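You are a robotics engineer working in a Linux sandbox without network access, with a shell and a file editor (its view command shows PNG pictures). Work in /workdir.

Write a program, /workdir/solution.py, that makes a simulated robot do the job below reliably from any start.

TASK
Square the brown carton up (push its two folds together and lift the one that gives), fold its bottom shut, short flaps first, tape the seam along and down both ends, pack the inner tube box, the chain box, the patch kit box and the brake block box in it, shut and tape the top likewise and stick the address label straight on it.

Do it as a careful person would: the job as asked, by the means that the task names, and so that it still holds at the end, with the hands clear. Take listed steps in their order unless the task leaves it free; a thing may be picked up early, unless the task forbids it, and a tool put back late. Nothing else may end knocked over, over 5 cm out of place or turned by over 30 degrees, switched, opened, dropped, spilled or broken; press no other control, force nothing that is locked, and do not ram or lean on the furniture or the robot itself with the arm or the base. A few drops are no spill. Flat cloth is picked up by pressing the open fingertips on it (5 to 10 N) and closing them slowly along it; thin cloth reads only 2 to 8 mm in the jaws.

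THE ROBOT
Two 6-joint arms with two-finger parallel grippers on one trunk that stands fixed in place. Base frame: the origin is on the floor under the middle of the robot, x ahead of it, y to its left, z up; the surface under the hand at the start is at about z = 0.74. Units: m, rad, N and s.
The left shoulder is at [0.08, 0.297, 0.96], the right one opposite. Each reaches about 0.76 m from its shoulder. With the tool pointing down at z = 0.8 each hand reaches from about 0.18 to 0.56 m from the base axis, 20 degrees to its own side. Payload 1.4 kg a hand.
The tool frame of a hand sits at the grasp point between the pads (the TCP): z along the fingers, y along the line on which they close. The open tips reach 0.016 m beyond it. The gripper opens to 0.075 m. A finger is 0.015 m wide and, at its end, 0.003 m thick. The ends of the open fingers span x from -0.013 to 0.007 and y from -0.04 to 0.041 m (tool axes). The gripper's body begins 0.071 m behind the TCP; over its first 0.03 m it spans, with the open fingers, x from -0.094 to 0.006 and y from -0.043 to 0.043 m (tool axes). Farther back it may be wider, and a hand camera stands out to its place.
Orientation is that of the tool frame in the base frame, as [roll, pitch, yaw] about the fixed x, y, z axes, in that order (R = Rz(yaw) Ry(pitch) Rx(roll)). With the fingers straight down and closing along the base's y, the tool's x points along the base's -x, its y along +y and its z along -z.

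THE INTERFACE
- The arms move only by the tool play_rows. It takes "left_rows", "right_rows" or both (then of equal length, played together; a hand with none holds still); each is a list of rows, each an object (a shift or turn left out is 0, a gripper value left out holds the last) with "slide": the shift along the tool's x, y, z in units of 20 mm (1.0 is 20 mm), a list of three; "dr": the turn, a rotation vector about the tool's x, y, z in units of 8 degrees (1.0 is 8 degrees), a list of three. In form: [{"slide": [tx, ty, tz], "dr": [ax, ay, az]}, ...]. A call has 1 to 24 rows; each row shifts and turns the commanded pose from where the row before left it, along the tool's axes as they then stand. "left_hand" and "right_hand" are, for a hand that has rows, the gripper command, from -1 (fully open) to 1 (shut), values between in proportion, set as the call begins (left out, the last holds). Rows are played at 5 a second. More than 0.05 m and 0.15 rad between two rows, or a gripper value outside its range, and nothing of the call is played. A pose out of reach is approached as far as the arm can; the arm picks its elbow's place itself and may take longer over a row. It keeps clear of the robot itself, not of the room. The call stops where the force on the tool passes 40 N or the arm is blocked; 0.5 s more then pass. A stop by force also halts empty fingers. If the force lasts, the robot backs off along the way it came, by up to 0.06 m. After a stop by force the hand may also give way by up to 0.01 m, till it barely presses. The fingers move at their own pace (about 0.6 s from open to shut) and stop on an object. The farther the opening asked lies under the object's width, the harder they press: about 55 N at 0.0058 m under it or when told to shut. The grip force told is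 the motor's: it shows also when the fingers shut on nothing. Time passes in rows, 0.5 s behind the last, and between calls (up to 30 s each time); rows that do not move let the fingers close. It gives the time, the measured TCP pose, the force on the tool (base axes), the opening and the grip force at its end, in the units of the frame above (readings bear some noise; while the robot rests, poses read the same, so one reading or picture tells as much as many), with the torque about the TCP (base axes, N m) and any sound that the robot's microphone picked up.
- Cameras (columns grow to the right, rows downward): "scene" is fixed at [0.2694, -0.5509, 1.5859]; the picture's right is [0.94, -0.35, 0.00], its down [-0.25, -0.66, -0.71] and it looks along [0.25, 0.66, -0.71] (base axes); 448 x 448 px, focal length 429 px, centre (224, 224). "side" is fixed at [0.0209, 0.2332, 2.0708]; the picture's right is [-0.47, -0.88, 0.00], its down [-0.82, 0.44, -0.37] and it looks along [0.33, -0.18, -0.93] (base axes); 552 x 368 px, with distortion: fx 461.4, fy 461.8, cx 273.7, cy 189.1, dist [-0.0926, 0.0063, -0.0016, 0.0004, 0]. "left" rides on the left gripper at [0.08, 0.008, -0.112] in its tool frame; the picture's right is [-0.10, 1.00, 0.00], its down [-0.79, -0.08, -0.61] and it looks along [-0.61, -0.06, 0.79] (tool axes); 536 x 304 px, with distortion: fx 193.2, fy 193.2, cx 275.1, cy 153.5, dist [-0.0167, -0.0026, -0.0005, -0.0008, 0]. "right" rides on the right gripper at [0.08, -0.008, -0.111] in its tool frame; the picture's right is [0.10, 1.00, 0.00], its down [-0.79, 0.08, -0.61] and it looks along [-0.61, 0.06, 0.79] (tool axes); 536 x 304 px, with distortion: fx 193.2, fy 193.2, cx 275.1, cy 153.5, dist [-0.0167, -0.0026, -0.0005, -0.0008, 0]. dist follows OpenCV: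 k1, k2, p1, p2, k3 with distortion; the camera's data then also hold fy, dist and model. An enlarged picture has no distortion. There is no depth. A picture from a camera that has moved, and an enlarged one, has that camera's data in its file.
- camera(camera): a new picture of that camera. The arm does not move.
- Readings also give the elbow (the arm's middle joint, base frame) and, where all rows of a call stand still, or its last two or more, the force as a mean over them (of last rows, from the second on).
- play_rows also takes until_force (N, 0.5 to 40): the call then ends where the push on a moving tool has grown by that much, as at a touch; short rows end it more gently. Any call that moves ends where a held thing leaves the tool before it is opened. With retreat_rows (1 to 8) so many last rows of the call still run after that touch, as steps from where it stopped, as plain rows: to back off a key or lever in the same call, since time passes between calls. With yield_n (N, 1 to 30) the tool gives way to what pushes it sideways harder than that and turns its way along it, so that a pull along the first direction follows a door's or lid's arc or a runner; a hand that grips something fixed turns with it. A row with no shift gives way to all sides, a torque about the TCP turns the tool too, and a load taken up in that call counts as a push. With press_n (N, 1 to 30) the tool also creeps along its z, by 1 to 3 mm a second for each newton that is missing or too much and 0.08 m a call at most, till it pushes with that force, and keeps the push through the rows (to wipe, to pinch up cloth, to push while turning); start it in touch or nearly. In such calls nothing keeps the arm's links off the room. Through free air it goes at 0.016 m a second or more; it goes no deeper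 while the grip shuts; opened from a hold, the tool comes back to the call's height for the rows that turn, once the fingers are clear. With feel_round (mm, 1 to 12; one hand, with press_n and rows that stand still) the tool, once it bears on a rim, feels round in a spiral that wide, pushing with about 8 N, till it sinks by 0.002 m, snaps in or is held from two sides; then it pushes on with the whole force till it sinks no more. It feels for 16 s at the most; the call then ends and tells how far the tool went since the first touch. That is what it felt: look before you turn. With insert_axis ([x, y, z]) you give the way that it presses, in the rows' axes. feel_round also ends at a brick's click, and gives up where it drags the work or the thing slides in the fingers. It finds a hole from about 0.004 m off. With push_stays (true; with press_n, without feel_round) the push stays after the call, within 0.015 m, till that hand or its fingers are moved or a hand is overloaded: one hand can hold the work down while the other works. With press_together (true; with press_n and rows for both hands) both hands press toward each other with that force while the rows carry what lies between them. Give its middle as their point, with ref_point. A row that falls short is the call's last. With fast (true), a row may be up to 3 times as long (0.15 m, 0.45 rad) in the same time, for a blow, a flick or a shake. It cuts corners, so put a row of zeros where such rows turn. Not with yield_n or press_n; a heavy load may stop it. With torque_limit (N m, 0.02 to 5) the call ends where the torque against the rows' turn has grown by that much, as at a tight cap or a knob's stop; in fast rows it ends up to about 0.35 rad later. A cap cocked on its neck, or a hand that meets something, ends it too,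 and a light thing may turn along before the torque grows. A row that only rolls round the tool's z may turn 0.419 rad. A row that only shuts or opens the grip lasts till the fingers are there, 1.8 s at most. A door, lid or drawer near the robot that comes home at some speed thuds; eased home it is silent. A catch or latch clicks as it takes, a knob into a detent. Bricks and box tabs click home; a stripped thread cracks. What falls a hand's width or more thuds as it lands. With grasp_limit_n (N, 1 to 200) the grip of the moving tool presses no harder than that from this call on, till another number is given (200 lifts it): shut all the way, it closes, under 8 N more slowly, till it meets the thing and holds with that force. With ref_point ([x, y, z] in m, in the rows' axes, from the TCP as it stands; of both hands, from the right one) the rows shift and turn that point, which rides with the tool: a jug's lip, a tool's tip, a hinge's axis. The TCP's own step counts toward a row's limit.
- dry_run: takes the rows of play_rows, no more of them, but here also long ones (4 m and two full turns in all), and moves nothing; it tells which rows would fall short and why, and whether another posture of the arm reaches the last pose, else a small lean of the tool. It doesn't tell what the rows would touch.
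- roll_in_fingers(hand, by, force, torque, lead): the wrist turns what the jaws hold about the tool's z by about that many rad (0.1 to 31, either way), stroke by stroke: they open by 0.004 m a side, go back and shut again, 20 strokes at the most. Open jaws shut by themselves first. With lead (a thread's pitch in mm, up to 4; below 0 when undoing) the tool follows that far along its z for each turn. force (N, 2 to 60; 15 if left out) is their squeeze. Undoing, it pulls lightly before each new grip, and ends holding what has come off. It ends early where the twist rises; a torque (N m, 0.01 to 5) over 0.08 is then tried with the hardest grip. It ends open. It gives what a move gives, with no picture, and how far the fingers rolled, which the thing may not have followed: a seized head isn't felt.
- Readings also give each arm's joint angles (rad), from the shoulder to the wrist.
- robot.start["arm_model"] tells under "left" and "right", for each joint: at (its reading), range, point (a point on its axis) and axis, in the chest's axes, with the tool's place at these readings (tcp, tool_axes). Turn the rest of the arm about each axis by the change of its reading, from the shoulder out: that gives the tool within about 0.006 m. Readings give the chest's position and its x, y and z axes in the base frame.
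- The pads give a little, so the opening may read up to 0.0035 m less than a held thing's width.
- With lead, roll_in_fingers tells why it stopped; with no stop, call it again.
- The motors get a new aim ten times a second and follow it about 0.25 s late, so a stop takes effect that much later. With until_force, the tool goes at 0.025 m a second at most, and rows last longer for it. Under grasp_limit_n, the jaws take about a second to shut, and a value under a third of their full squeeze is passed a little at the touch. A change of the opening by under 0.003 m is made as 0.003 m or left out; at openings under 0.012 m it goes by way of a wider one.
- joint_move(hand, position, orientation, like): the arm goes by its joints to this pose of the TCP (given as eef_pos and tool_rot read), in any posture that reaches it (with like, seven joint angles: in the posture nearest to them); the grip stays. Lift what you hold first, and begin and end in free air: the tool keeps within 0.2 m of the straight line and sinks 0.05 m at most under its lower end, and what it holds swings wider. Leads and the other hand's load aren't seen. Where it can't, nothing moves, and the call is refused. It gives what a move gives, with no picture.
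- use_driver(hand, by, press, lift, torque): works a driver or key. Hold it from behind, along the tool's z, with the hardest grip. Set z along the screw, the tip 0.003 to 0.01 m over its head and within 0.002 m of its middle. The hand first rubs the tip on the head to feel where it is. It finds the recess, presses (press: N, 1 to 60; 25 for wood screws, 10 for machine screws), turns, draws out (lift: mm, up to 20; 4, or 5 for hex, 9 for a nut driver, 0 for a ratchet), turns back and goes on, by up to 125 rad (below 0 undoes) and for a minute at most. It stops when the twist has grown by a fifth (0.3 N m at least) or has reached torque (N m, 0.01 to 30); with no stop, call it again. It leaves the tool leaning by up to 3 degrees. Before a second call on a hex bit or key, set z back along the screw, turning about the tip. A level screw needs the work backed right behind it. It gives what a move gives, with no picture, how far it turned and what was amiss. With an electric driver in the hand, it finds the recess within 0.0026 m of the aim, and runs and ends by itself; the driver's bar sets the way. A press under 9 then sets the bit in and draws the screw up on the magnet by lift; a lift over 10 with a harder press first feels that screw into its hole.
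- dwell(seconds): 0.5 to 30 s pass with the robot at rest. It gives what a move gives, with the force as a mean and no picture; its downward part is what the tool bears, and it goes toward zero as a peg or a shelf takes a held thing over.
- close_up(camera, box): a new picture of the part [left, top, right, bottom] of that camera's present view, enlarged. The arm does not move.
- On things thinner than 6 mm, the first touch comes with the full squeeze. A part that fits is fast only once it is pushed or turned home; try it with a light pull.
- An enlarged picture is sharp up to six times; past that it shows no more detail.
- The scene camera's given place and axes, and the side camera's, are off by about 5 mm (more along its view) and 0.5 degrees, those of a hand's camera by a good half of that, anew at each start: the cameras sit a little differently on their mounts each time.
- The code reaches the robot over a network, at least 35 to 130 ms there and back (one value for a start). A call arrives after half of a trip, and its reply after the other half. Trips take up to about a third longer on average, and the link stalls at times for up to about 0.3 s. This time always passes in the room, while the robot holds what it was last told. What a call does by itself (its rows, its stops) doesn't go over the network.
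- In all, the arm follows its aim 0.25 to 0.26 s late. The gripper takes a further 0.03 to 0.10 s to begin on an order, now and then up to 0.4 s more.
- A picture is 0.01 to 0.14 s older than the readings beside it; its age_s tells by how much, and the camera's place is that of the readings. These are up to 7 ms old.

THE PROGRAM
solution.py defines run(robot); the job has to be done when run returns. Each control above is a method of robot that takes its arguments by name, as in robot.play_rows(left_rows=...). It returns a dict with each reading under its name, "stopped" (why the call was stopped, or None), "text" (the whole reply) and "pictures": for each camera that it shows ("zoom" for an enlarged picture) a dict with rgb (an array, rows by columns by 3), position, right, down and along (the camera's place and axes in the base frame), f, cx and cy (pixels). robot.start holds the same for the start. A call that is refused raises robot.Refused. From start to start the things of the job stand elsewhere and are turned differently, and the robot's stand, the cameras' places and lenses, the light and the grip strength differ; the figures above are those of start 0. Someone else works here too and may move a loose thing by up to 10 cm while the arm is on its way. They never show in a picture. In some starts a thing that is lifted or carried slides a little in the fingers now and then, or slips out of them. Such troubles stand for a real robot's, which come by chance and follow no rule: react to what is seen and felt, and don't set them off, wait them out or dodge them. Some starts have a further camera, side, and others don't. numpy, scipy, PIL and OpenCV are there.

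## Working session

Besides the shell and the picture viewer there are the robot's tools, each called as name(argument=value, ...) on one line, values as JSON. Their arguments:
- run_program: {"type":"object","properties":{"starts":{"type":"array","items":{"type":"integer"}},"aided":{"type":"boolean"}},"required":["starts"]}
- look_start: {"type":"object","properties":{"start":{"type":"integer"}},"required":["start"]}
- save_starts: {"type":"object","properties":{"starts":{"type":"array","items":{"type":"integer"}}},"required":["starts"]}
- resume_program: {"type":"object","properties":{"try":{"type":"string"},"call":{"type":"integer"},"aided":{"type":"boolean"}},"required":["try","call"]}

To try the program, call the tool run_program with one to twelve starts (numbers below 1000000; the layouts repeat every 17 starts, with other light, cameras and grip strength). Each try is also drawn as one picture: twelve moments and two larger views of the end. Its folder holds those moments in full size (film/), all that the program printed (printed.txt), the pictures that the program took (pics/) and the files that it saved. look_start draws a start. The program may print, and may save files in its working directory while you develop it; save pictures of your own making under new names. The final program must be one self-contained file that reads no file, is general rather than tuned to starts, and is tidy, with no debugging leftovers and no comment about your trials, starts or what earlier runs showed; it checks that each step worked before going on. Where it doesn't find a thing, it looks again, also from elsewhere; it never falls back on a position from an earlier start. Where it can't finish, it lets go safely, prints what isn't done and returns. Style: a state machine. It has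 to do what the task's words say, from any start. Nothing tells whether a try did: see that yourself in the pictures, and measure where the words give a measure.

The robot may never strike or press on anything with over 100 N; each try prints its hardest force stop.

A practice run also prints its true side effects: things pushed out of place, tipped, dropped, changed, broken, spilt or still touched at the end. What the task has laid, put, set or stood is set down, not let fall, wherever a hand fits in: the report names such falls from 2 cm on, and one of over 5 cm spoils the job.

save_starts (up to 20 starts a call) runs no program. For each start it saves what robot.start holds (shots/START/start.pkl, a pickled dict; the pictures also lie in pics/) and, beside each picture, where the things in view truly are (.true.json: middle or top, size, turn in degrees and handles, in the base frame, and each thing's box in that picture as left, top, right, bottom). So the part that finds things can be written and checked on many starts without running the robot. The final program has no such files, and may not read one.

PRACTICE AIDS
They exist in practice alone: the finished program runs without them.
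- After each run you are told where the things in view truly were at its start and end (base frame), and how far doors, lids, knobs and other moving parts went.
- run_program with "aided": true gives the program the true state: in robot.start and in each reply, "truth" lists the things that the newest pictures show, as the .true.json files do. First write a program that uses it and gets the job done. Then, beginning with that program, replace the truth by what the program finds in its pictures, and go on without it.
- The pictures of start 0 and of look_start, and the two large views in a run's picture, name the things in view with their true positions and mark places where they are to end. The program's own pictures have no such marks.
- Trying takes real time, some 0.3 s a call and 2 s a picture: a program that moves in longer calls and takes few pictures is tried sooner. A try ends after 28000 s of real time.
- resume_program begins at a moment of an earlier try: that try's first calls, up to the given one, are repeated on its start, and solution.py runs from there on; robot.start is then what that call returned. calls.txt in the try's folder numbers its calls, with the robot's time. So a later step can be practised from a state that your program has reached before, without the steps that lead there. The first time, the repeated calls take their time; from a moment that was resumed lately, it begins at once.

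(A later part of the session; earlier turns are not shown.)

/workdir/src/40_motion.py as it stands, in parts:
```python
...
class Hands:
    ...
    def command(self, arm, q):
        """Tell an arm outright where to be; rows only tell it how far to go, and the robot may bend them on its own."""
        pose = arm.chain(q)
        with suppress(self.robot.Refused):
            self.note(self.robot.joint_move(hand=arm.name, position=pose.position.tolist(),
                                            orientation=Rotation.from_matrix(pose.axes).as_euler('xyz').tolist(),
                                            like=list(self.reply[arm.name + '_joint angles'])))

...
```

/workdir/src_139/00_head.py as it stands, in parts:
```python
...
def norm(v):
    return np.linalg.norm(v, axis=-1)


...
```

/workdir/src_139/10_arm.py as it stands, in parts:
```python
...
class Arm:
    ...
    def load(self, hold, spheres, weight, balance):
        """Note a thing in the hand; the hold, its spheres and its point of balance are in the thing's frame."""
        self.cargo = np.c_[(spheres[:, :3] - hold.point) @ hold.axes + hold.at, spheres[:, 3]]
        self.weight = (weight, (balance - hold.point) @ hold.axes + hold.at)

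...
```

run_program(starts=[176,177,178,179,180,181,184,185,187,189])

```text
start 176: the program ran to its end; ended at 1488 s after 944 calls; force stops 0; side effects: none; picture: runs/140_start176/film.png
truly, at the start (base frame, m): brown carton middle [0.401, -0.016, 0.742], turned -68.0 degrees; inner tube box middle [0.291, 0.16, 0.761], turned 15.0 degrees; brown carton inside top [0.36, -0.033, 0.823], turned -68.0 degrees; chain box middle [0.304, 0.29, 0.755], turned -19.0 degrees; patch kit box middle [0.416, 0.18, 0.752], turned -109.0 degrees; brake block box middle [0.445, 0.312, 0.755], turned 15.0 degrees; address label middle [0.603, 0.174, 0.815], turned -59.0 degrees; brown carton left bottom flap middle [0.309, -0.022, 0.748], turned to 0.0 degrees (shut 90.0, open 0.0); brown carton front bottom flap middle [0.317, -0.051, 0.742], turned to 0.0 degrees (shut 90.0, open 0.0); brown carton left wall middle [0.39, 0.012, 0.748], turned to 2.0 degrees (shut 90.0, open 0.0); brown carton back bottom flap middle [0.378, -0.199, 0.751], turned to 0.0 degrees (shut 90.0, open 0.0); brown carton right bottom flap middle [0.393, -0.225, 0.745], turned to -0.0 degrees (shut 90.0, open 0.0); brown carton back wall middle [0.462, -0.164, 0.751], turned to 178.0 degrees (shut 90.0, open 0.0); brown carton left top flap middle [0.47, 0.045, 0.748], turned to 0.0 degrees (shut 90.0, open 0.0); brown carton front top flap middle [0.485, 0.019, 0.742], turned to 0.0 degrees (shut 90.0, open 0.0); brown carton right wall middle [0.474, -0.192, 0.745], turned to 2.0 degrees (shut 90.0, open 0.0)
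truly, at the end (base frame, m): brown carton middle [0.481, -0.107, 0.792], turned -91.0 degrees; inner tube box middle [0.398, -0.159, 0.768], turned 90.0 degrees; brown carton inside top [0.4, -0.105, 0.748], turned -91.0 degrees; chain box middle [0.403, -0.046, 0.762], turned 89.0 degrees; patch kit box middle [0.398, -0.165, 0.801], turned -92.0 degrees; brake block box middle [0.402, -0.049, 0.792], turned -92.0 degrees; address label middle [0.359, -0.118, 0.845], turned 178.0 degrees; brown carton right top flap middle [0.396, -0.178, 0.839], turned to 90.0 degrees (shut 90.0, open 0.0); brown carton back top flap middle [0.358, -0.109, 0.843], turned to 90.3 degrees (shut 90.0, open 0.0); brown carton right wall middle [0.397, -0.219, 0.792], turned to 88.2 degrees (shut 90.0, open 0.0); brown carton front top flap middle [0.441, -0.106, 0.843], turned to 90.2 degrees (shut 90.0, open 0.0); brown carton back wall middle [0.318, -0.108, 0.792], turned to 91.8 degrees (shut 90.0, open 0.0)
truly, parts that move: brown carton left bottom flap turns from 90 (shut) to 0 (open) degrees: 0 at the start, 0 to 113.5 on the way, 89.7 at the end; brown carton front bottom flap turns from 90 (shut) to 0 (open) degrees: 0 at the start, -1.5 to 90.3 on the way, 90 at the end; brown carton left wall turns from 90 (shut) to 0 (open) degrees: 2 at the start, 2 to 135 on the way, 88.2 at the end; brown carton back bottom flap turns from 90 (shut) to 0 (open) degrees: 0 at the start, -4.1 to 90.3 on the way, 90 at the end; brown carton right bottom flap turns from 90 (shut) to 0 (open) degrees: -0 at the start, -0 to 110 on the way, 89.7 at the end; brown carton back wall turns from 90 (shut) to 0 (open) degrees: 178 at the start, 45 to 178 on the way, 91.8 at the end; brown carton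 left top flap turns from 90 (shut) to 0 (open) degrees: 0 at the start, 0 to 108.7 on the way, 90 at the end; brown carton front top flap turns from 90 (shut) to 0 (open) degrees: 0 at the start, -1.3 to 90.3 on the way, 90.2 at the end
Done.

start 177: the program ran to its end; ended at 1379 s after 926 calls; force stops 1, the hardest at 42 N; side effects: none; picture: runs/140_start177/film.png
truly, at the start (base frame, m): brown carton middle [0.493, -0.073, 0.742], turned -73.0 degrees; inner tube box middle [0.381, 0.166, 0.761], turned -51.0 degrees; brown carton inside top [0.45, -0.086, 0.823], turned -73.0 degrees; chain box middle [0.415, 0.295, 0.755], turned 63.0 degrees; patch kit box middle [0.601, 0.179, 0.752], turned 151.0 degrees; brake block box middle [0.617, 0.287, 0.755], turned 61.0 degrees; address label middle [0.704, 0.212, 0.815], turned -88.0 degrees; brown carton left bottom flap middle [0.4, -0.069, 0.748], turned to 0.0 degrees (shut 90.0, open 0.0); brown carton front bottom flap middle [0.405, -0.099, 0.742], turned to 0.0 degrees (shut 90.0, open 0.0); brown carton left wall middle [0.484, -0.044, 0.748], turned to 2.0 degrees (shut 90.0, open 0.0); brown carton back bottom flap middle [0.451, -0.252, 0.751], turned to 0.0 degrees (shut 90.0, open 0.0); brown carton left top flap middle [0.568, -0.019, 0.748], turned to 0.0 degrees (shut 90.0, open 0.0); brown carton right bottom flap middle [0.463, -0.28, 0.745], turned to -0.0 degrees (shut 90.0, open 0.0); brown carton front top flap middle [0.58, -0.047, 0.742], turned to 0.0 degrees (shut 90.0, open 0.0); brown carton back wall middle [0.538, -0.226, 0.751], turned to 178.0 degrees (shut 90.0, open 0.0); brown carton right wall middle [0.547, -0.255, 0.745], turned to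 2.0 degrees (shut 90.0, open 0.0)
truly, at the end (base frame, m): brown carton middle [0.483, -0.087, 0.792], turned -90.0 degrees; inner tube box middle [0.403, -0.142, 0.768], turned -90.0 degrees; brown carton inside top [0.401, -0.088, 0.748], turned -90.0 degrees; patch kit box middle [0.404, -0.149, 0.801], turned 91.0 degrees; brake block box middle [0.403, -0.032, 0.792], turned 90.0 degrees; address label middle [0.364, -0.101, 0.845], turned -179.0 degrees; brown carton right top flap middle [0.401, -0.161, 0.839], turned to 90.0 degrees (shut 90.0, open 0.0); brown carton back top flap middle [0.36, -0.093, 0.843], turned to 90.3 degrees (shut 90.0, open 0.0); brown carton right wall middle [0.402, -0.202, 0.792], turned to 88.3 degrees (shut 90.0, open 0.0); brown carton front top flap middle [0.442, -0.088, 0.843], turned to 90.2 degrees (shut 90.0, open 0.0)
truly, parts that move: brown carton left bottom flap turns from 90 (shut) to 0 (open) degrees: 0 at the start, 0 to 113.5 on the way, 89.7 at the end; brown carton front bottom flap turns from 90 (shut) to 0 (open) degrees: 0 at the start, -0.7 to 90.3 on the way, 90 at the end; brown carton left wall turns from 90 (shut) to 0 (open) degrees: 2 at the start, 2 to 135 on the way, 88.3 at the end; brown carton back bottom flap turns from 90 (shut) to 0 (open) degrees: 0 at the start, -1.1 to 90.3 on the way, 90 at the end; brown carton left top flap turns from 90 (shut) to 0 (open) degrees: 0 at the start, -0.2 to 106.6 on the way, 90 at the end; brown carton right bottom flap turns from 90 (shut) to 0 (open) degrees: -0 at the start, -0 to 114.2 on the way, 89.7 at the end; brown carton front top flap turns from 90 (shut) to 0 (open) degrees: 0 at the start, -1.9 to 90.3 on the way, 90.2 at the end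; brown carton back wall turns from 90 (shut) to 0 (open) degrees: 178 at the start, 45 to 178 on the way, 91.7 at the end
Done.

start 178: the program ran to its end; ended at 1590 s after 1045 calls; force stops 0; side effects: none; picture: runs/140_start178/film.png
truly, at the start (base frame, m): brown carton middle [0.4, -0.04, 0.742], turned -90.0 degrees; inner tube box middle [0.32, 0.155, 0.761], turned 2.0 degrees; brown carton inside top [0.355, -0.04, 0.823], turned -90.0 degrees; chain box middle [0.34, 0.314, 0.755], turned 165.0 degrees; patch kit box middle [0.45, 0.15, 0.752], turned -93.0 degrees; brake block box middle [0.573, 0.039, 0.755], turned -144.0 degrees; address label middle [0.575, 0.19, 0.815], turned -90.0 degrees; brown carton left bottom flap middle [0.313, -0.01, 0.748], turned to 0.0 degrees (shut 90.0, open 0.0); brown carton front bottom flap middle [0.309, -0.04, 0.742], turned to 0.0 degrees (shut 90.0, open 0.0); brown carton left wall middle [0.4, -0.01, 0.748], turned to 2.0 degrees (shut 90.0, open 0.0); brown carton back bottom flap middle [0.309, -0.2, 0.751], turned to 0.0 degrees (shut 90.0, open 0.0); brown carton right bottom flap middle [0.312, -0.23, 0.745], turned to -0.0 degrees (shut 90.0, open 0.0); brown carton back wall middle [0.4, -0.2, 0.751], turned to 178.0 degrees (shut 90.0, open 0.0); brown carton left top flap middle [0.487, -0.01, 0.748], turned to 0.0 degrees (shut 90.0, open 0.0); label feeder middle [0.601, 0.19, 0.777], turned -90.0 degrees; brown carton front top flap middle [0.491, -0.04, 0.742], turned to 0.0 degrees (shut 90.0, open 0.0)
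truly, at the end (base frame, m): brown carton middle [0.486, -0.09, 0.792], turned -91.0 degrees; inner tube box middle [0.405, -0.144, 0.768], turned 90.0 degrees; brown carton inside top [0.404, -0.089, 0.748], turned -91.0 degrees; chain box middle [0.406, -0.03, 0.762], turned -91.0 degrees; patch kit box middle [0.41, -0.15, 0.801], turned 90.0 degrees; brake block box middle [0.408, -0.032, 0.792], turned -92.0 degrees; address label middle [0.364, -0.098, 0.845], turned -180.0 degrees; brown carton right top flap middle [0.402, -0.162, 0.839], turned to 90.0 degrees (shut 90.0, open 0.0); brown carton back top flap middle [0.363, -0.092, 0.843], turned to 90.2 degrees (shut 90.0, open 0.0); brown carton right wall middle [0.403, -0.203, 0.792], turned to 88.8 degrees (shut 90.0, open 0.0); brown carton front top flap middle [0.445, -0.089, 0.843], turned to 90.2 degrees (shut 90.0, open 0.0); brown carton back wall middle [0.322, -0.091, 0.792], turned to 91.2 degrees (shut 90.0, open 0.0)
truly, parts that move: brown carton left bottom flap turns from 90 (shut) to 0 (open) degrees: 0 at the start, -0.8 to 113.4 on the way, 89.7 at the end; brown carton front bottom flap turns from 90 (shut) to 0 (open) degrees: 0 at the start, 0 to 90.3 on the way, 90 at the end; brown carton left wall turns from 90 (shut) to 0 (open) degrees: 2 at the start, 2 to 135 on the way, 88.8 at the end; brown carton back bottom flap turns from 90 (shut) to 0 (open) degrees: 0 at the start, -1.7 to 90.3 on the way, 90 at the end; brown carton right bottom flap turns from 90 (shut) to 0 (open) degrees: -0 at the start, -9.1 to 110.7 on the way, 89.7 at the end; brown carton back wall turns from 90 (shut) to 0 (open) degrees: 178 at the start, 45 to 178 on the way, 91.2 at the end; brown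 carton left top flap turns from 90 (shut) to 0 (open) degrees: 0 at the start, -1 to 108.7 on the way, 90 at the end; brown carton front top flap turns from 90 (shut) to 0 (open) degrees: 0 at the start, -2.3 to 90.3 on the way, 90.2 at the end
fetch_box: the brake block box is not to be seen
Done.

start 179: the program ran to its end; ended at 1575 s after 1012 calls; force stops 0; side effects: none; picture: runs/140_start179/film.png
truly, at the start (base frame, m): brown carton middle [0.471, -0.118, 0.742], turned -71.0 degrees; inner tube box middle [0.377, 0.124, 0.761], turned 0.0 degrees; brown carton inside top [0.429, -0.133, 0.823], turned -71.0 degrees; chain box middle [0.375, 0.279, 0.755], turned 84.0 degrees; patch kit box middle [0.514, 0.211, 0.752], turned -20.0 degrees; brake block box middle [0.479, 0.097, 0.755], turned -176.0 degrees; address label middle [0.632, 0.19, 0.815], turned -67.0 degrees; brown carton left bottom flap middle [0.379, -0.118, 0.748], turned to 0.0 degrees (shut 90.0, open 0.0); brown carton front bottom flap middle [0.385, -0.148, 0.742], turned to 0.0 degrees (shut 90.0, open 0.0); brown carton left wall middle [0.461, -0.09, 0.748], turned to 2.0 degrees (shut 90.0, open 0.0); brown carton back bottom flap middle [0.437, -0.299, 0.751], turned to 0.0 degrees (shut 90.0, open 0.0); brown carton left top flap middle [0.544, -0.061, 0.748], turned to 0.0 degrees (shut 90.0, open 0.0); brown carton right bottom flap middle [0.45, -0.326, 0.745], turned to -0.0 degrees (shut 90.0, open 0.0); brown carton front top flap middle [0.557, -0.089, 0.742], turned to 0.0 degrees (shut 90.0, open 0.0); brown carton back wall middle [0.523, -0.269, 0.751], turned to 178.0 degrees (shut 90.0, open 0.0); brown carton back top flap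 middle [0.609, -0.24, 0.751], turned to 0.0 degrees (shut 90.0, open 0.0)
truly, at the end (base frame, m): brown carton middle [0.483, -0.087, 0.792], turned -90.0 degrees; inner tube box middle [0.404, -0.141, 0.768], turned -89.0 degrees; chain box middle [0.404, -0.028, 0.762], turned -89.0 degrees; patch kit box middle [0.401, -0.151, 0.801], turned -89.0 degrees; address label middle [0.362, -0.098, 0.845], turned -178.0 degrees; brown carton right top flap middle [0.401, -0.16, 0.839], turned to 90.0 degrees (shut 90.0, open 0.0); brown carton back top flap middle [0.36, -0.091, 0.843], turned to 90.3 degrees (shut 90.0, open 0.0); brown carton right wall middle [0.402, -0.201, 0.792], turned to 88.4 degrees (shut 90.0, open 0.0); brown carton front top flap middle [0.443, -0.087, 0.843], turned to 90.2 degrees (shut 90.0, open 0.0)
truly, parts that move: brown carton left bottom flap turns from 90 (shut) to 0 (open) degrees: 0 at the start, 0 to 117.8 on the way, 89.7 at the end; brown carton front bottom flap turns from 90 (shut) to 0 (open) degrees: 0 at the start, -1.2 to 90.3 on the way, 90 at the end; brown carton left wall turns from 90 (shut) to 0 (open) degrees: 2 at the start, 2 to 135 on the way, 88.4 at the end; brown carton back bottom flap turns from 90 (shut) to 0 (open) degrees: 0 at the start, -2.4 to 90.3 on the way, 90 at the end; brown carton left top flap turns from 90 (shut) to 0 (open) degrees: 0 at the start, -1 to 111.5 on the way, 90 at the end; brown carton right bottom flap turns from 90 (shut) to 0 (open) degrees: -0 at the start, -0 to 112.9 on the way, 89.7 at the end; brown carton front top flap turns from 90 (shut) to 0 (open) degrees: 0 at the start, -0.7 to 90.3 on the way, 90.2 at the end; brown carton back wall turns from 90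 (shut) to 0 (open) degrees: 178 at the start, 45 to 178 on the way, 91.6 at the end
pack: a move was cut short: stopped in row 4 (left hand): the held thing left the tool; the commanded pose is now the measured one
Done.

start 180: the program ran to its end; ended at 1391 s after 929 calls; force stops 0; side effects: none; picture: runs/140_start180/film.png
truly, at the start (base frame, m): brown carton middle [0.288, -0.08, 0.742], turned -76.0 degrees; inner tube box middle [0.262, 0.168, 0.761], turned -89.0 degrees; brown carton inside top [0.245, -0.091, 0.823], turned -76.0 degrees; chain box middle [0.236, 0.305, 0.755], turned -55.0 degrees; patch kit box middle [0.407, 0.226, 0.752], turned 143.0 degrees; brake block box middle [0.432, 0.349, 0.755], turned 50.0 degrees; address label middle [0.521, 0.244, 0.815], turned -90.0 degrees; brown carton left wall middle [0.281, -0.051, 0.748], turned to 2.0 degrees (shut 90.0, open 0.0); brown carton left bottom flap middle [0.196, -0.072, 0.748], turned to 0.0 degrees (shut 90.0, open 0.0); brown carton left top flap middle [0.366, -0.029, 0.748], turned to 0.0 degrees (shut 90.0, open 0.0); brown carton front bottom flap middle [0.2, -0.102, 0.742], turned to 0.0 degrees (shut 90.0, open 0.0); brown carton front top flap middle [0.377, -0.057, 0.742], turned to 0.0 degrees (shut 90.0, open 0.0); brown carton back wall middle [0.328, -0.235, 0.751], turned to 178.0 degrees (shut 90.0, open 0.0); brown carton back bottom flap middle [0.24, -0.257, 0.751], turned to 0.0 degrees (shut 90.0, open 0.0); brown carton back top flap middle [0.417, -0.212, 0.751], turned to 0.0 degrees (shut 90.0, open 0.0); brown carton right wall middle [0.336, -0.264, 0.745], turned to 2.0 degrees (shut 90.0, open 0.0)
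truly, at the end (base frame, m): brown carton middle [0.478, -0.09, 0.792], turned -92.0 degrees; inner tube box middle [0.392, -0.143, 0.768], turned -91.0 degrees; chain box middle [0.399, -0.034, 0.762], turned 87.0 degrees; brake block box middle [0.394, -0.037, 0.792], turned -94.0 degrees; address label middle [0.354, -0.091, 0.846], turned 179.0 degrees; brown carton right top flap middle [0.393, -0.159, 0.839], turned to 89.9 degrees (shut 90.0, open 0.0); brown carton back top flap middle [0.355, -0.089, 0.843], turned to 90.2 degrees (shut 90.0, open 0.0); brown carton right wall middle [0.392, -0.2, 0.792], turned to 88.5 degrees (shut 90.0, open 0.0); brown carton front top flap middle [0.438, -0.088, 0.843], turned to 90.2 degrees (shut 90.0, open 0.0)
truly, parts that move: brown carton left wall turns from 90 (shut) to 0 (open) degrees: 2 at the start, 2 to 135 on the way, 88.5 at the end; brown carton left bottom flap turns from 90 (shut) to 0 (open) degrees: 0 at the start, 0 to 111.6 on the way, 89.7 at the end; brown carton left top flap turns from 90 (shut) to 0 (open) degrees: 0 at the start, -2.2 to 109.4 on the way, 89.9 at the end; brown carton front bottom flap turns from 90 (shut) to 0 (open) degrees: 0 at the start, -1.5 to 90.3 on the way, 90 at the end; brown carton front top flap turns from 90 (shut) to 0 (open) degrees: 0 at the start, 0 to 90.3 on the way, 90.2 at the end; brown carton back wall turns from 90 (shut) to 0 (open) degrees: 178 at the start, 45 to 178 on the way, 91.5 at the end; brown carton back bottom flap turns from 90 (shut) to 0 (open) degrees: 0 at the start, -2.8 to 90.3 on the way, 90 at the end; brown carton back top flap turns from 90 (shut) to 0 (open) degrees: 0 at the start, 0 to 90.3 on the way, 90.2 at the end
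Done.

start 181: the program ran to its end; ended at 1495 s after 979 calls; force stops 0; side effects: none; picture: runs/140_start181/film.png
truly, at the start (base frame, m): brown carton middle [0.45, -0.09, 0.742], turned -90.0 degrees; inner tube box middle [0.476, 0.132, 0.761], turned 29.0 degrees; brown carton inside top [0.405, -0.09, 0.823], turned -90.0 degrees; chain box middle [0.33, 0.24, 0.755], turned -128.0 degrees; patch kit box middle [0.626, -0.011, 0.752], turned 76.0 degrees; brake block box middle [0.511, 0.27, 0.755], turned 147.0 degrees; address label middle [0.625, 0.14, 0.815], turned -90.0 degrees; brown carton left bottom flap middle [0.363, -0.06, 0.748], turned to 0.0 degrees (shut 90.0, open 0.0); brown carton front bottom flap middle [0.359, -0.09, 0.742], turned to 0.0 degrees (shut 90.0, open 0.0); brown carton left wall middle [0.45, -0.06, 0.748], turned to 2.0 degrees (shut 90.0, open 0.0); brown carton back bottom flap middle [0.359, -0.25, 0.751], turned to 0.0 degrees (shut 90.0, open 0.0); brown carton right bottom flap middle [0.363, -0.28, 0.745], turned to -0.0 degrees (shut 90.0, open 0.0); brown carton back wall middle [0.45, -0.25, 0.751], turned to 178.0 degrees (shut 90.0, open 0.0); brown carton left top flap middle [0.537, -0.06, 0.748], turned to 0.0 degrees (shut 90.0, open 0.0); brown carton front top flap middle [0.541, -0.09, 0.742], turned to 0.0 degrees (shut 90.0, open 0.0); brown carton right wall middle [0.45, -0.28, 0.745], turned to 2.0 degrees (shut 90.0, open 0.0)
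truly, at the end (base frame, m): brown carton middle [0.486, -0.089, 0.792], turned -89.0 degrees; inner tube box middle [0.407, -0.145, 0.768], turned -87.0 degrees; brown carton inside top [0.404, -0.091, 0.748], turned -89.0 degrees; chain box middle [0.406, -0.03, 0.762], turned -90.0 degrees; patch kit box middle [0.407, -0.152, 0.801], turned -88.0 degrees; brake block box middle [0.406, -0.033, 0.792], turned -91.0 degrees; address label middle [0.367, -0.101, 0.845], turned -179.0 degrees; brown carton right top flap middle [0.405, -0.164, 0.839], turned to 90.0 degrees (shut 90.0, open 0.0); brown carton back top flap middle [0.363, -0.095, 0.843], turned to 90.3 degrees (shut 90.0, open 0.0); brown carton right wall middle [0.406, -0.204, 0.792], turned to 88.9 degrees (shut 90.0, open 0.0); brown carton front top flap middle [0.445, -0.09, 0.843], turned to 90.2 degrees (shut 90.0, open 0.0)
truly, parts that move: brown carton left bottom flap turns from 90 (shut) to 0 (open) degrees: 0 at the start, -3.7 to 114.4 on the way, 89.7 at the end; brown carton front bottom flap turns from 90 (shut) to 0 (open) degrees: 0 at the start, 0 to 90.3 on the way, 90 at the end; brown carton left wall turns from 90 (shut) to 0 (open) degrees: 2 at the start, 2 to 135 on the way, 88.9 at the end; brown carton back bottom flap turns from 90 (shut) to 0 (open) degrees: 0 at the start, 0 to 90.3 on the way, 90 at the end; brown carton right bottom flap turns from 90 (shut) to 0 (open) degrees: -0 at the start, -8.5 to 115 on the way, 89.7 at the end; brown carton back wall turns from 90 (shut) to 0 (open) degrees: 178 at the start, 45 to 178 on the way, 91.1 at the end; brown carton left top flap turns from 90 (shut) to 0 (open) degrees: 0 at the start, 0 to 108 on the way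, 90 at the end; brown carton front top flap turns from 90 (shut) to 0 (open) degrees: 0 at the start, -2.7 to 90.3 on the way, 90.2 at the end
Done.

start 184: the program ran to its end; ended at 1436 s after 960 calls; force stops 0; side effects: none; picture: runs/140_start184/film.png
truly, at the start (base frame, m): brown carton middle [0.4, -0.04, 0.742], turned -90.0 degrees; inner tube box middle [0.32, 0.155, 0.761], turned 2.0 degrees; brown carton inside top [0.355, -0.04, 0.823], turned -90.0 degrees; chain box middle [0.298, 0.248, 0.755], turned 59.0 degrees; patch kit box middle [0.45, 0.15, 0.752], turned -93.0 degrees; brake block box middle [0.423, 0.265, 0.755], turned -76.0 degrees; address label middle [0.575, 0.19, 0.815], turned -90.0 degrees; brown carton left bottom flap middle [0.313, -0.01, 0.748], turned to 0.0 degrees (shut 90.0, open 0.0); brown carton front bottom flap middle [0.309, -0.04, 0.742], turned to 0.0 degrees (shut 90.0, open 0.0); brown carton left wall middle [0.4, -0.01, 0.748], turned to 2.0 degrees (shut 90.0, open 0.0); brown carton back bottom flap middle [0.309, -0.2, 0.751], turned to 0.0 degrees (shut 90.0, open 0.0); brown carton back wall middle [0.4, -0.2, 0.751], turned to 178.0 degrees (shut 90.0, open 0.0); brown carton left top flap middle [0.487, -0.01, 0.748], turned to 0.0 degrees (shut 90.0, open 0.0); brown carton front top flap middle [0.491, -0.04, 0.742], turned to 0.0 degrees (shut 90.0, open 0.0); label feeder middle [0.601, 0.19, 0.777], turned -90.0 degrees; brown carton back top flap middle [0.491, -0.2, 0.751], turned to 0.0 degrees (shut 90.0, open 0.0)
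truly, at the end (base frame, m): brown carton middle [0.482, -0.091, 0.792], turned -91.0 degrees; inner tube box middle [0.403, -0.138, 0.768], turned 90.0 degrees; brown carton inside top [0.4, -0.089, 0.748], turned -91.0 degrees; chain box middle [0.405, -0.027, 0.762], turned 89.0 degrees; patch kit box middle [0.4, -0.145, 0.801], turned 90.0 degrees; brake block box middle [0.402, -0.029, 0.792], turned 90.0 degrees; address label middle [0.363, -0.097, 0.845], turned 180.0 degrees; brown carton right top flap middle [0.399, -0.159, 0.839], turned to 90.0 degrees (shut 90.0, open 0.0); brown carton back top flap middle [0.359, -0.087, 0.843], turned to 90.3 degrees (shut 90.0, open 0.0); brown carton right wall middle [0.397, -0.2, 0.792], turned to 90.3 degrees (shut 90.0, open 0.0); brown carton front top flap middle [0.441, -0.09, 0.843], turned to 90.2 degrees (shut 90.0, open 0.0)
truly, parts that move: brown carton left bottom flap turns from 90 (shut) to 0 (open) degrees: 0 at the start, 0 to 122.2 on the way, 89.7 at the end; brown carton front bottom flap turns from 90 (shut) to 0 (open) degrees: 0 at the start, 0 to 90.3 on the way, 90 at the end; brown carton left wall turns from 90 (shut) to 0 (open) degrees: 2 at the start, 2 to 135 on the way, 90.3 at the end; brown carton back bottom flap turns from 90 (shut) to 0 (open) degrees: 0 at the start, -0.9 to 90.3 on the way, 90 at the end; brown carton back wall turns from 90 (shut) to 0 (open) degrees: 178 at the start, 45 to 178 on the way, 89.7 at the end; brown carton left top flap turns from 90 (shut) to 0 (open) degrees: 0 at the start, 0 to 108.5 on the way, 90 at the end; brown carton front top flap turns from 90 (shut) to 0 (open) degrees: 0 at the start, 0 to 90.3 on the way, 90.2 at the end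; brown carton back top flap turns from 90 (shut) to 0 (open) degrees: 0 at the start, -0.3 to 90.3 on the way, 90.3 at the end
Done.

start 185: the program ran to its end; ended at 1469 s after 982 calls; force stops 0; side effects: none; picture: runs/140_start185/film.png
truly, at the start (base frame, m): brown carton middle [0.5, -0.09, 0.742], turned -90.0 degrees; inner tube box middle [0.452, 0.116, 0.761], turned 168.0 degrees; brown carton inside top [0.455, -0.09, 0.823], turned -90.0 degrees; chain box middle [0.586, 0.09, 0.755], turned 106.0 degrees; patch kit box middle [0.56, 0.218, 0.752], turned -93.0 degrees; brake block box middle [0.494, 0.295, 0.755], turned 16.0 degrees; address label middle [0.675, 0.14, 0.815], turned -90.0 degrees; brown carton front bottom flap middle [0.409, -0.09, 0.742], turned to 0.0 degrees (shut 90.0, open 0.0); brown carton left bottom flap middle [0.413, -0.06, 0.748], turned to 0.0 degrees (shut 90.0, open 0.0); brown carton back bottom flap middle [0.409, -0.25, 0.751], turned to 0.0 degrees (shut 90.0, open 0.0); brown carton right bottom flap middle [0.412, -0.28, 0.745], turned to -0.0 degrees (shut 90.0, open 0.0); brown carton left wall middle [0.5, -0.06, 0.748], turned to 2.0 degrees (shut 90.0, open 0.0); brown carton back wall middle [0.5, -0.25, 0.751], turned to 178.0 degrees (shut 90.0, open 0.0); brown carton right wall middle [0.5, -0.28, 0.745], turned to 2.0 degrees (shut 90.0, open 0.0); brown carton left top flap middle [0.587, -0.06, 0.748], turned to 0.0 degrees (shut 90.0, open 0.0); brown carton front top flap middle [0.591, -0.09, 0.742], turned to 0.0 degrees (shut 90.0, open 0.0)
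truly, at the end (base frame, m): brown carton middle [0.49, -0.095, 0.792], turned -90.0 degrees; inner tube box middle [0.41, -0.144, 0.768], turned 91.0 degrees; brown carton inside top [0.409, -0.095, 0.748], turned -90.0 degrees; chain box middle [0.41, -0.032, 0.762], turned -91.0 degrees; patch kit box middle [0.411, -0.158, 0.801], turned -90.0 degrees; brake block box middle [0.411, -0.034, 0.792], turned 89.0 degrees; address label middle [0.371, -0.103, 0.846], turned -179.0 degrees; brown carton right top flap middle [0.409, -0.165, 0.839], turned to 90.0 degrees (shut 90.0, open 0.0); brown carton back top flap middle [0.367, -0.093, 0.843], turned to 90.2 degrees (shut 90.0, open 0.0); brown carton right wall middle [0.408, -0.206, 0.792], turned to 90.4 degrees (shut 90.0, open 0.0); brown carton front top flap middle [0.45, -0.095, 0.843], turned to 90.2 degrees (shut 90.0, open 0.0); door middle [-0.099, 0.472, 0.999], turned to 0.0 degrees (shut 0.0, open 100.0); brown carton back wall middle [0.327, -0.093, 0.792], turned to 89.6 degrees (shut 90.0, open 0.0)
truly, parts that move: brown carton front bottom flap turns from 90 (shut) to 0 (open) degrees: 0 at the start, 0 to 90.3 on the way, 90 at the end; brown carton left bottom flap turns from 90 (shut) to 0 (open) degrees: 0 at the start, -4.4 to 117.7 on the way, 89.7 at the end; brown carton back bottom flap turns from 90 (shut) to 0 (open) degrees: 0 at the start, -2.7 to 90.3 on the way, 90 at the end; brown carton right bottom flap turns from 90 (shut) to 0 (open) degrees: -0 at the start, -6.7 to 115.5 on the way, 89.7 at the end; brown carton left wall turns from 90 (shut) to 0 (open) degrees: 2 at the start, 2 to 135 on the way, 90.4 at the end; brown carton back wall turns from 90 (shut)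 to 0 (open) degrees: 178 at the start, 45 to 178 on the way, 89.6 at the end; brown carton right wall turns from 90 (shut) to 0 (open) degrees: 2 at the start, 2 to 135 on the way, 90.4 at the end; brown carton left top flap turns from 90 (shut) to 0 (open) degrees: 0 at the start, 0 to 108.4 on the way, 90 at the end
Done.

start 187: the program ran to its end; ended at 1483 s after 967 calls; force stops 0; side effects: none; picture: runs/140_start187/film.png
truly, at the start (base frame, m): brown carton middle [0.45, 0.01, 0.742], turned -90.0 degrees; inner tube box middle [0.333, 0.246, 0.761], turned 156.0 degrees; brown carton inside top [0.405, 0.01, 0.823], turned -90.0 degrees; chain box middle [0.392, 0.388, 0.755], turned 113.0 degrees; patch kit box middle [0.627, 0.092, 0.752], turned 46.0 degrees; brake block box middle [0.491, 0.398, 0.755], turned 154.0 degrees; address label middle [0.625, 0.24, 0.815], turned -90.0 degrees; red tape gun middle [0.498, -0.383, 0.769], turned 5.0 degrees; brown carton right bottom flap middle [0.362, -0.18, 0.745], turned to -0.0 degrees (shut 90.0, open 0.0); brown carton back bottom flap middle [0.359, -0.15, 0.751], turned to 0.0 degrees (shut 90.0, open 0.0); brown carton left bottom flap middle [0.363, 0.04, 0.748], turned to 0.0 degrees (shut 90.0, open 0.0); brown carton back wall middle [0.45, -0.15, 0.751], turned to 178.0 degrees (shut 90.0, open 0.0); brown carton front bottom flap middle [0.359, 0.01, 0.742], turned to 0.0 degrees (shut 90.0, open 0.0); brown carton left wall middle [0.45, 0.04, 0.748], turned to 2.0 degrees (shut 90.0, open 0.0); brown carton right top flap middle [0.537, -0.18, 0.745], turned to -0.0 degrees (shut 90.0, open 0.0); brown carton back top flap middle [0.541, -0.15, 0.751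], turned to 0.0 degrees (shut 90.0, open 0.0)
truly, at the end (base frame, m): brown carton middle [0.475, -0.094, 0.792], turned -93.0 degrees; inner tube box middle [0.389, -0.145, 0.768], turned 86.0 degrees; brown carton inside top [0.393, -0.09, 0.748], turned -93.0 degrees; patch kit box middle [0.39, -0.151, 0.801], turned -93.0 degrees; brake block box middle [0.398, -0.029, 0.792], turned -95.0 degrees; address label middle [0.351, -0.094, 0.845], turned 177.0 degrees; brown carton right top flap middle [0.389, -0.162, 0.839], turned to 90.0 degrees (shut 90.0, open 0.0); brown carton back top flap middle [0.352, -0.091, 0.843], turned to 90.3 degrees (shut 90.0, open 0.0); brown carton right wall middle [0.387, -0.203, 0.792], turned to 88.9 degrees (shut 90.0, open 0.0); brown carton front top flap middle [0.434, -0.092, 0.843], turned to 90.2 degrees (shut 90.0, open 0.0)
truly, parts that move: brown carton right bottom flap turns from 90 (shut) to 0 (open) degrees: -0 at the start, -0 to 117.2 on the way, 89.7 at the end; brown carton back bottom flap turns from 90 (shut) to 0 (open) degrees: 0 at the start, 0 to 90.3 on the way, 90 at the end; brown carton left bottom flap turns from 90 (shut) to 0 (open) degrees: 0 at the start, 0 to 117.2 on the way, 89.7 at the end; brown carton back wall turns from 90 (shut) to 0 (open) degrees: 178 at the start, 45 to 178 on the way, 91.1 at the end; brown carton front bottom flap turns from 90 (shut) to 0 (open) degrees: 0 at the start, 0 to 90.3 on the way, 90 at the end; brown carton left wall turns from 90 (shut) to 0 (open) degrees: 2 at the start, 2 to 135 on the way, 88.9 at the end; brown carton right top flap turns from 90 (shut) to 0 (open) degrees: -0 at the start, -0.1 to 107.5 on the way, 90 at the end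; brown carton back top flap turns from 90 (shut) to 0 (open) degrees: 0 at the start, 0 to 90.3 on the way, 90.3 at the end
Done.

start 189: the program ran to its end; ended at 1433 s after 936 calls; force stops 0; side effects: none; picture: runs/140_start189/film.png
truly, at the start (base frame, m): brown carton middle [0.331, 0.069, 0.742], turned -80.0 degrees; inner tube box middle [0.252, 0.461, 0.761], turned 144.0 degrees; brown carton inside top [0.287, 0.061, 0.823], turned -80.0 degrees; chain box middle [0.337, 0.337, 0.755], turned 15.0 degrees; patch kit box middle [0.362, 0.244, 0.752], turned -83.0 degrees; brake block box middle [0.231, 0.276, 0.755], turned -29.0 degrees; address label middle [0.513, 0.328, 0.815], turned -89.0 degrees; brown carton front bottom flap middle [0.241, 0.052, 0.742], turned to 0.0 degrees (shut 90.0, open 0.0); brown carton left bottom flap middle [0.239, 0.082, 0.748], turned to 0.0 degrees (shut 90.0, open 0.0); brown carton left wall middle [0.325, 0.098, 0.748], turned to 2.0 degrees (shut 90.0, open 0.0); brown carton back bottom flap middle [0.269, -0.105, 0.751], turned to 0.0 degrees (shut 90.0, open 0.0); brown carton back wall middle [0.359, -0.089, 0.751], turned to 178.0 degrees (shut 90.0, open 0.0); brown carton right bottom flap middle [0.279, -0.134, 0.745], turned to -0.0 degrees (shut 90.0, open 0.0); brown carton right wall middle [0.365, -0.119, 0.745], turned to 2.0 degrees (shut 90.0, open 0.0); brown carton left top flap middle [0.411, 0.114, 0.748], turned to 0.0 degrees (shut 90.0, open 0.0); brown carton front top flap middle [0.42, 0.085, 0.742], turned to 0.0 degrees (shut 90.0, open 0.0)
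truly, at the end (base frame, m): brown carton middle [0.483, -0.095, 0.792], turned -93.0 degrees; chain box middle [0.406, -0.03, 0.762], turned 86.0 degrees; patch kit box middle [0.399, -0.148, 0.801], turned -92.0 degrees; brake block box middle [0.407, -0.032, 0.792], turned 86.0 degrees; address label middle [0.361, -0.099, 0.845], turned 177.0 degrees; brown carton right top flap middle [0.399, -0.162, 0.839], turned to 90.0 degrees (shut 90.0, open 0.0); brown carton back top flap middle [0.361, -0.088, 0.843], turned to 90.3 degrees (shut 90.0, open 0.0); brown carton right wall middle [0.396, -0.202, 0.792], turned to 90.4 degrees (shut 90.0, open 0.0); brown carton front top flap middle [0.443, -0.093, 0.843], turned to 90.2 degrees (shut 90.0, open 0.0); red tape gun middle [0.378, -0.335, 0.769], turned 0.0 degrees
truly, parts that move: brown carton front bottom flap turns from 90 (shut) to 0 (open) degrees: 0 at the start, -1.5 to 90.3 on the way, 90 at the end; brown carton left bottom flap turns from 90 (shut) to 0 (open) degrees: 0 at the start, 0 to 113.1 on the way, 89.7 at the end; brown carton left wall turns from 90 (shut) to 0 (open) degrees: 2 at the start, 2 to 135 on the way, 90.4 at the end; brown carton back bottom flap turns from 90 (shut) to 0 (open) degrees: 0 at the start, -2.6 to 90.3 on the way, 90 at the end; brown carton back wall turns from 90 (shut) to 0 (open) degrees: 178 at the start, 45 to 178 on the way, 89.6 at the end; brown carton right bottom flap turns from 90 (shut) to 0 (open) degrees: -0 at the start, -0 to 105.5 on the way, 89.7 at the end; brown carton right wall turns from 90 (shut) to 0 (open) degrees: 2 at the start, 2 to 135 on the way, 90.4 at the end; brown carton left top flap turns from 90 (shut) to 0 (open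) degrees: 0 at the start, 0 to 111.1 on the way, 90 at the end
Done.
```

```bash
cd /workdir; cp -r src src_140; cp solution.py solution_140.py; cat tools/ends.py; ls runs/140_start176/ runs/140_start176/film | tr '\n' ' '; ls runs/140_start176/pics | wc -l; ls runs/140_start176/pics | grep png | tail -12 | tr '\n' ' '; tail -5 runs/140_start176/calls.txt | cut -c1-150; df -h /workdir | tail -1
```

```text
"tools/ends.py RUN: the last close-up of each try"
import sys,glob,cv2,numpy as np
ims=[]
for run in sorted(glob.glob('/workdir/runs/%s_*'%sys.argv[1])):
    f=sorted(glob.glob(run+'/film/*.png')+glob.glob(run+'/kept_film/*.png'),key=lambda f:f.split('/')[-1])[-1]; im=cv2.imread(f); im=cv2.resize(im,(380,380),interpolation=cv2.INTER_AREA)
    cv2.putText(im,run.split('start')[-1],(4,16),0,.6,(0,255,255),2); ims.append(im)
c=min(len(ims),5 if len(ims)>6 else 3); ims+=[ims[0]*0]*(-len(ims)%c)
cv2.imwrite('/workdir/view/a.png',np.vstack([np.hstack(ims[i:i+c]) for i in range(0,len(ims),c)]))
runs/140_start176/: calls.txt film film.png pics printed.txt solution.py  runs/140_start176/film: 00_0s.png 01_51s.png 02_86s.png 03_166s.png 04_242s.png 05_374s.png 06_515s.png 07_747s.png 08_875s.png 09_1080s.png 10_1266s.png 11_1488s.png 516
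953_right.png 960_zoom.png 961_left.png 980_zoom.png 981_left.png 982_right.png 988_zoom.png 989_left.png 990_right.png 996_zoom.png 998_left.png 999_right.png 940 1482.5 s close_up
941 1482.7 s camera
942 1483.6 s play_rows
943 1487.0 s play_rows
944 1487.9 s joint_move
/dev/vda        252G   14G   68G  17% /
```

```bash
cd /workdir; grep -n "def tape_shows" -B1 -A42 src/55_eyes.py; grep -n "TAPE_FACES\s*=\|TAPE_SPOTS\s*=" -B1 -A3 src/*.py; python3 tools/ends.py 140
```

```text
371-
372:    def tape_shows(self):
373-        """At which spots tape is to be seen; the hands look where need be, clear of flaps that may have risen."""
374-        hands, carton = self.hands, self.world.carton
375-        blocks = self.world.everything() + sprung_back(carton).blocks()
376-        shows = self.tape_gains(self.close_up(carton.centre, 0.2)) > TAPE_GAIN
377-        for arm in hands.arms:
378-            out = arm.side * carton.along()
379-            for aim in self.viewpoints(arm, carton.lid().centre + LENGTH / 2 * out, blocks, 3, -out - 0.8 * UP):
380-                if not shows.all():
381-                    shows |= self.tape_gains(self.shoot_from(arm, aim, blocks)) > TAPE_GAIN
382-            hands.travel(arm, arm.raised(), blocks)
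383-        return shows
384-
385-    def seek(self, name, guesses, pictures, reach=NEARBY):
386-        """Find a thing in these pictures; failing that, look from above where it was, then all over the table."""
387-        sighting = self.sight(name, guesses, pictures, reach)
388-        for point in (guesses[0].centre, WORKSPACE + 0.3 * LEFT, WORKSPACE - 0.3 * LEFT):
389-            if not sighting.trusted():
390-                pictures = self.look_round(point, self.world.everything(), 2)
391-                sighting = self.sight(name, [nudged(guess, np.r_[(point - guess.centre)[:2], np.zeros(4)])
392-                                             for guess in guesses],
393-                                      pictures, reach + vec(0.12, 0.12, 0))
394-        if name == 'carton' and sighting.thing.upper_end() and not sighting.thing.is_shut():
395-            sighting = self.sight(name, [with_flaps_found(sighting.thing, pictures)], pictures)
396-        if not sighting.trusted():
397-            raise Trouble(f'the {name} is nowhere to be found')
398-        self.world.things[name] = sighting.thing
399-        return sighting.thing
400-
401-
src/55_eyes.py-36-# The spots on the end walls and the seam where tape is looked for, in the lid's frame, and which way each faces.
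src/55_eyes.py:37:TAPE_SPOTS = np.array([(along, 0, 0.002) for along in np.linspace(-0.103, 0.103, 21)]
src/55_eyes.py-38-                      + [(side * 0.115, 0, -depth) for side in (-1, 1) for depth in (0.01, 0.02, 0.03, 0.04)])
src/55_eyes.py:39:TAPE_FACES = np.array([UP if z > 0 else np.sign(x) * AHEAD for x, _, z in TAPE_SPOTS])
src/55_eyes.py-40-HALVES = {'feeder': FEEDER_HALF, 'gun': GUN_HALF, **{name: slot.half for name, slot in SLOTS.items()}}
src/55_eyes.py-41-
src/55_eyes.py-42-
```

View /workdir/view/a.png

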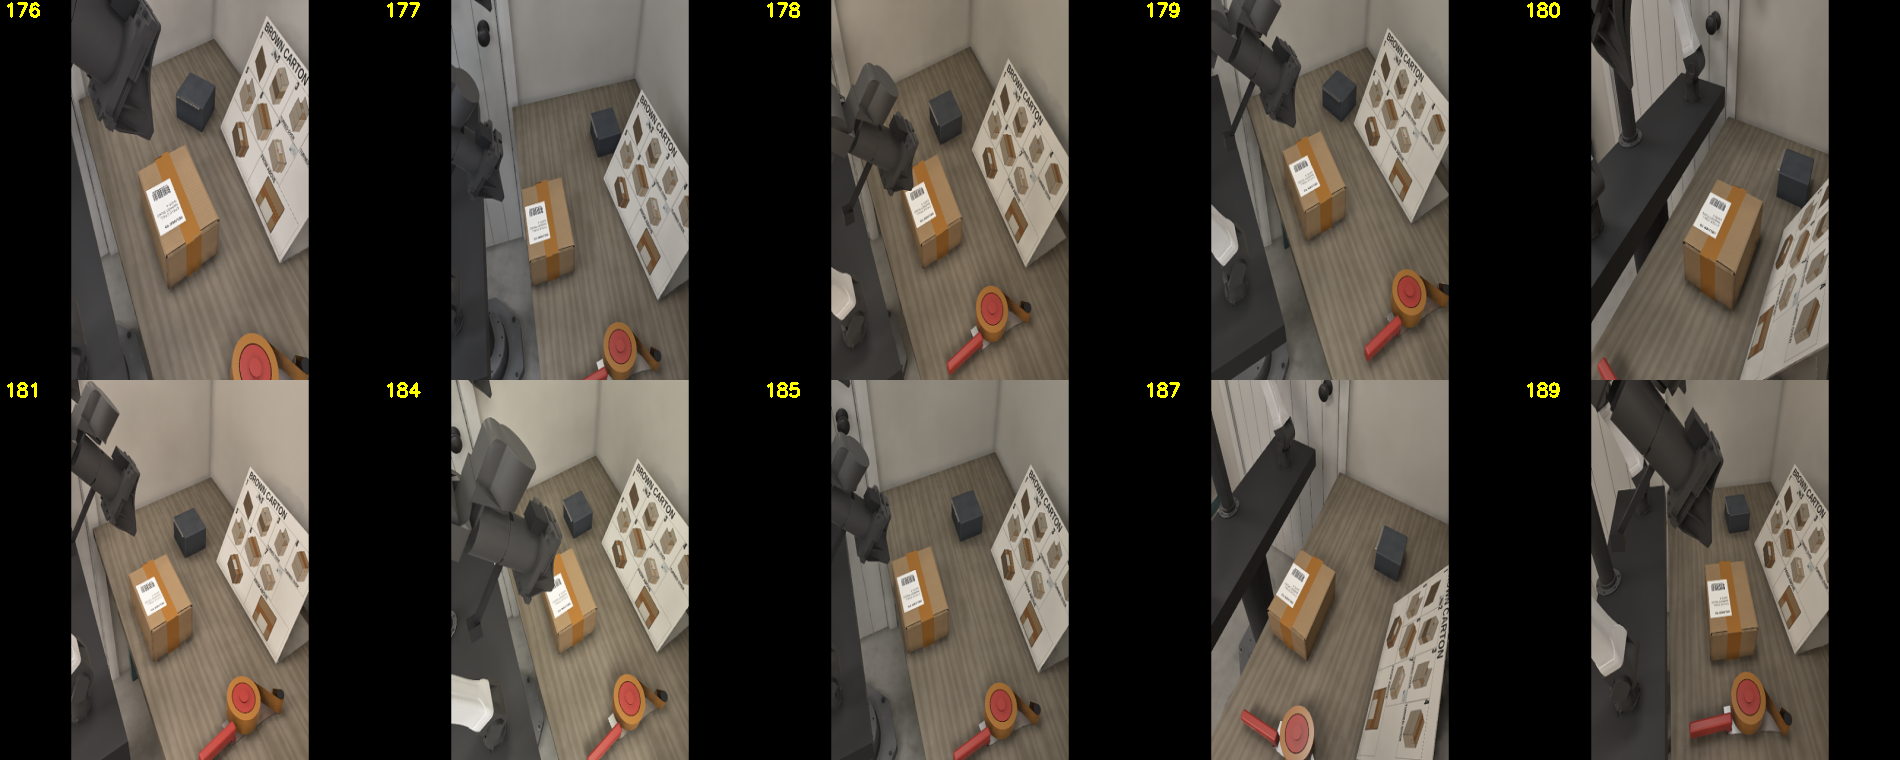

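```bash
cd /workdir; cat runs/140_start176/pics/961_left.json | cut -c1-400; cat > tools/far.py <<'EOF'
"tools/far.py RUN: the left camera's views of the far end wall (after bottom and top taping)"
import sys,glob,cv2,json,numpy as np
ims=[]
for run in sorted(glob.glob('/workdir/runs/%s_*'%sys.argv[1])):
    fs=sorted(glob.glob(run+'/pics/*_left.json')+glob.glob(run+'/kept/*_left.json'),key=lambda f:int(f.split('/')[-1].split('_')[0])); got=[]
    N=int(fs[-1].split('/')[-1].split('_')[0])
    for f in fs:
        j=json.load(open(f)); p=np.array(j['position']); a=np.array(j['along']); d=np.array([.4,.02,.82])-p; n=int(f.split('/')[-1].split('_')[0])
        if p[1]>.08 and a@d/np.linalg.norm(d)>.9 and d[1]/np.linalg.norm(d)<-.5 and n>200: got.append((n,f,j,d))
    for sel in ([g for g in got if g[0]<.55*N][:1],[g for g in got if g[0]>.8*N][-1:]):
        im=np.zeros((240,300,3),np.uint8)
        for n,f,j,d in sel:
            z=d@j['along']; u=j['cx']+j['f']*(d@j['right'])/z; v=j['cy']+j['f']*(d@j['down'])/z; s=z/j['f']*1000
            im=cv2.warpAffine(cv2.imread(f[:-4]+'png'),np.array([[s,0,150-s*u],[0,s,120-s*v]]),(300,240),flags=cv2.INTER_CUBIC)
            cv2.putText(im,'%s #%d'%(run.split('start')[-1],n),(4,16),0,.5,(0,255,255),1)
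        ims.append(im)
c=6; ims+=[ims[0]*0]*(-len(ims)%c)
cv2.imwrite('/workdir/view/b.png',np.vstack([np.hstack(ims[i:i+c]) for i in range(0,len(ims),c)]))
EOF
python3 tools/far.py 140
```

```text
{"position": [0.3257, 0.0387, 0.9798], "right": [0.1215, 0.3991, -0.9088], "down": [0.9409, 0.2455, 0.2337], "along": [0.3165, -0.8834, -0.3456], "f": 193.2, "cx": 275.1, "cy": 153.5, "fy": 193.2, "dist": [-0.0167, -0.0026, -0.0005, -0.0008, 0], "model": "radial", "age_s": 0.054}
```

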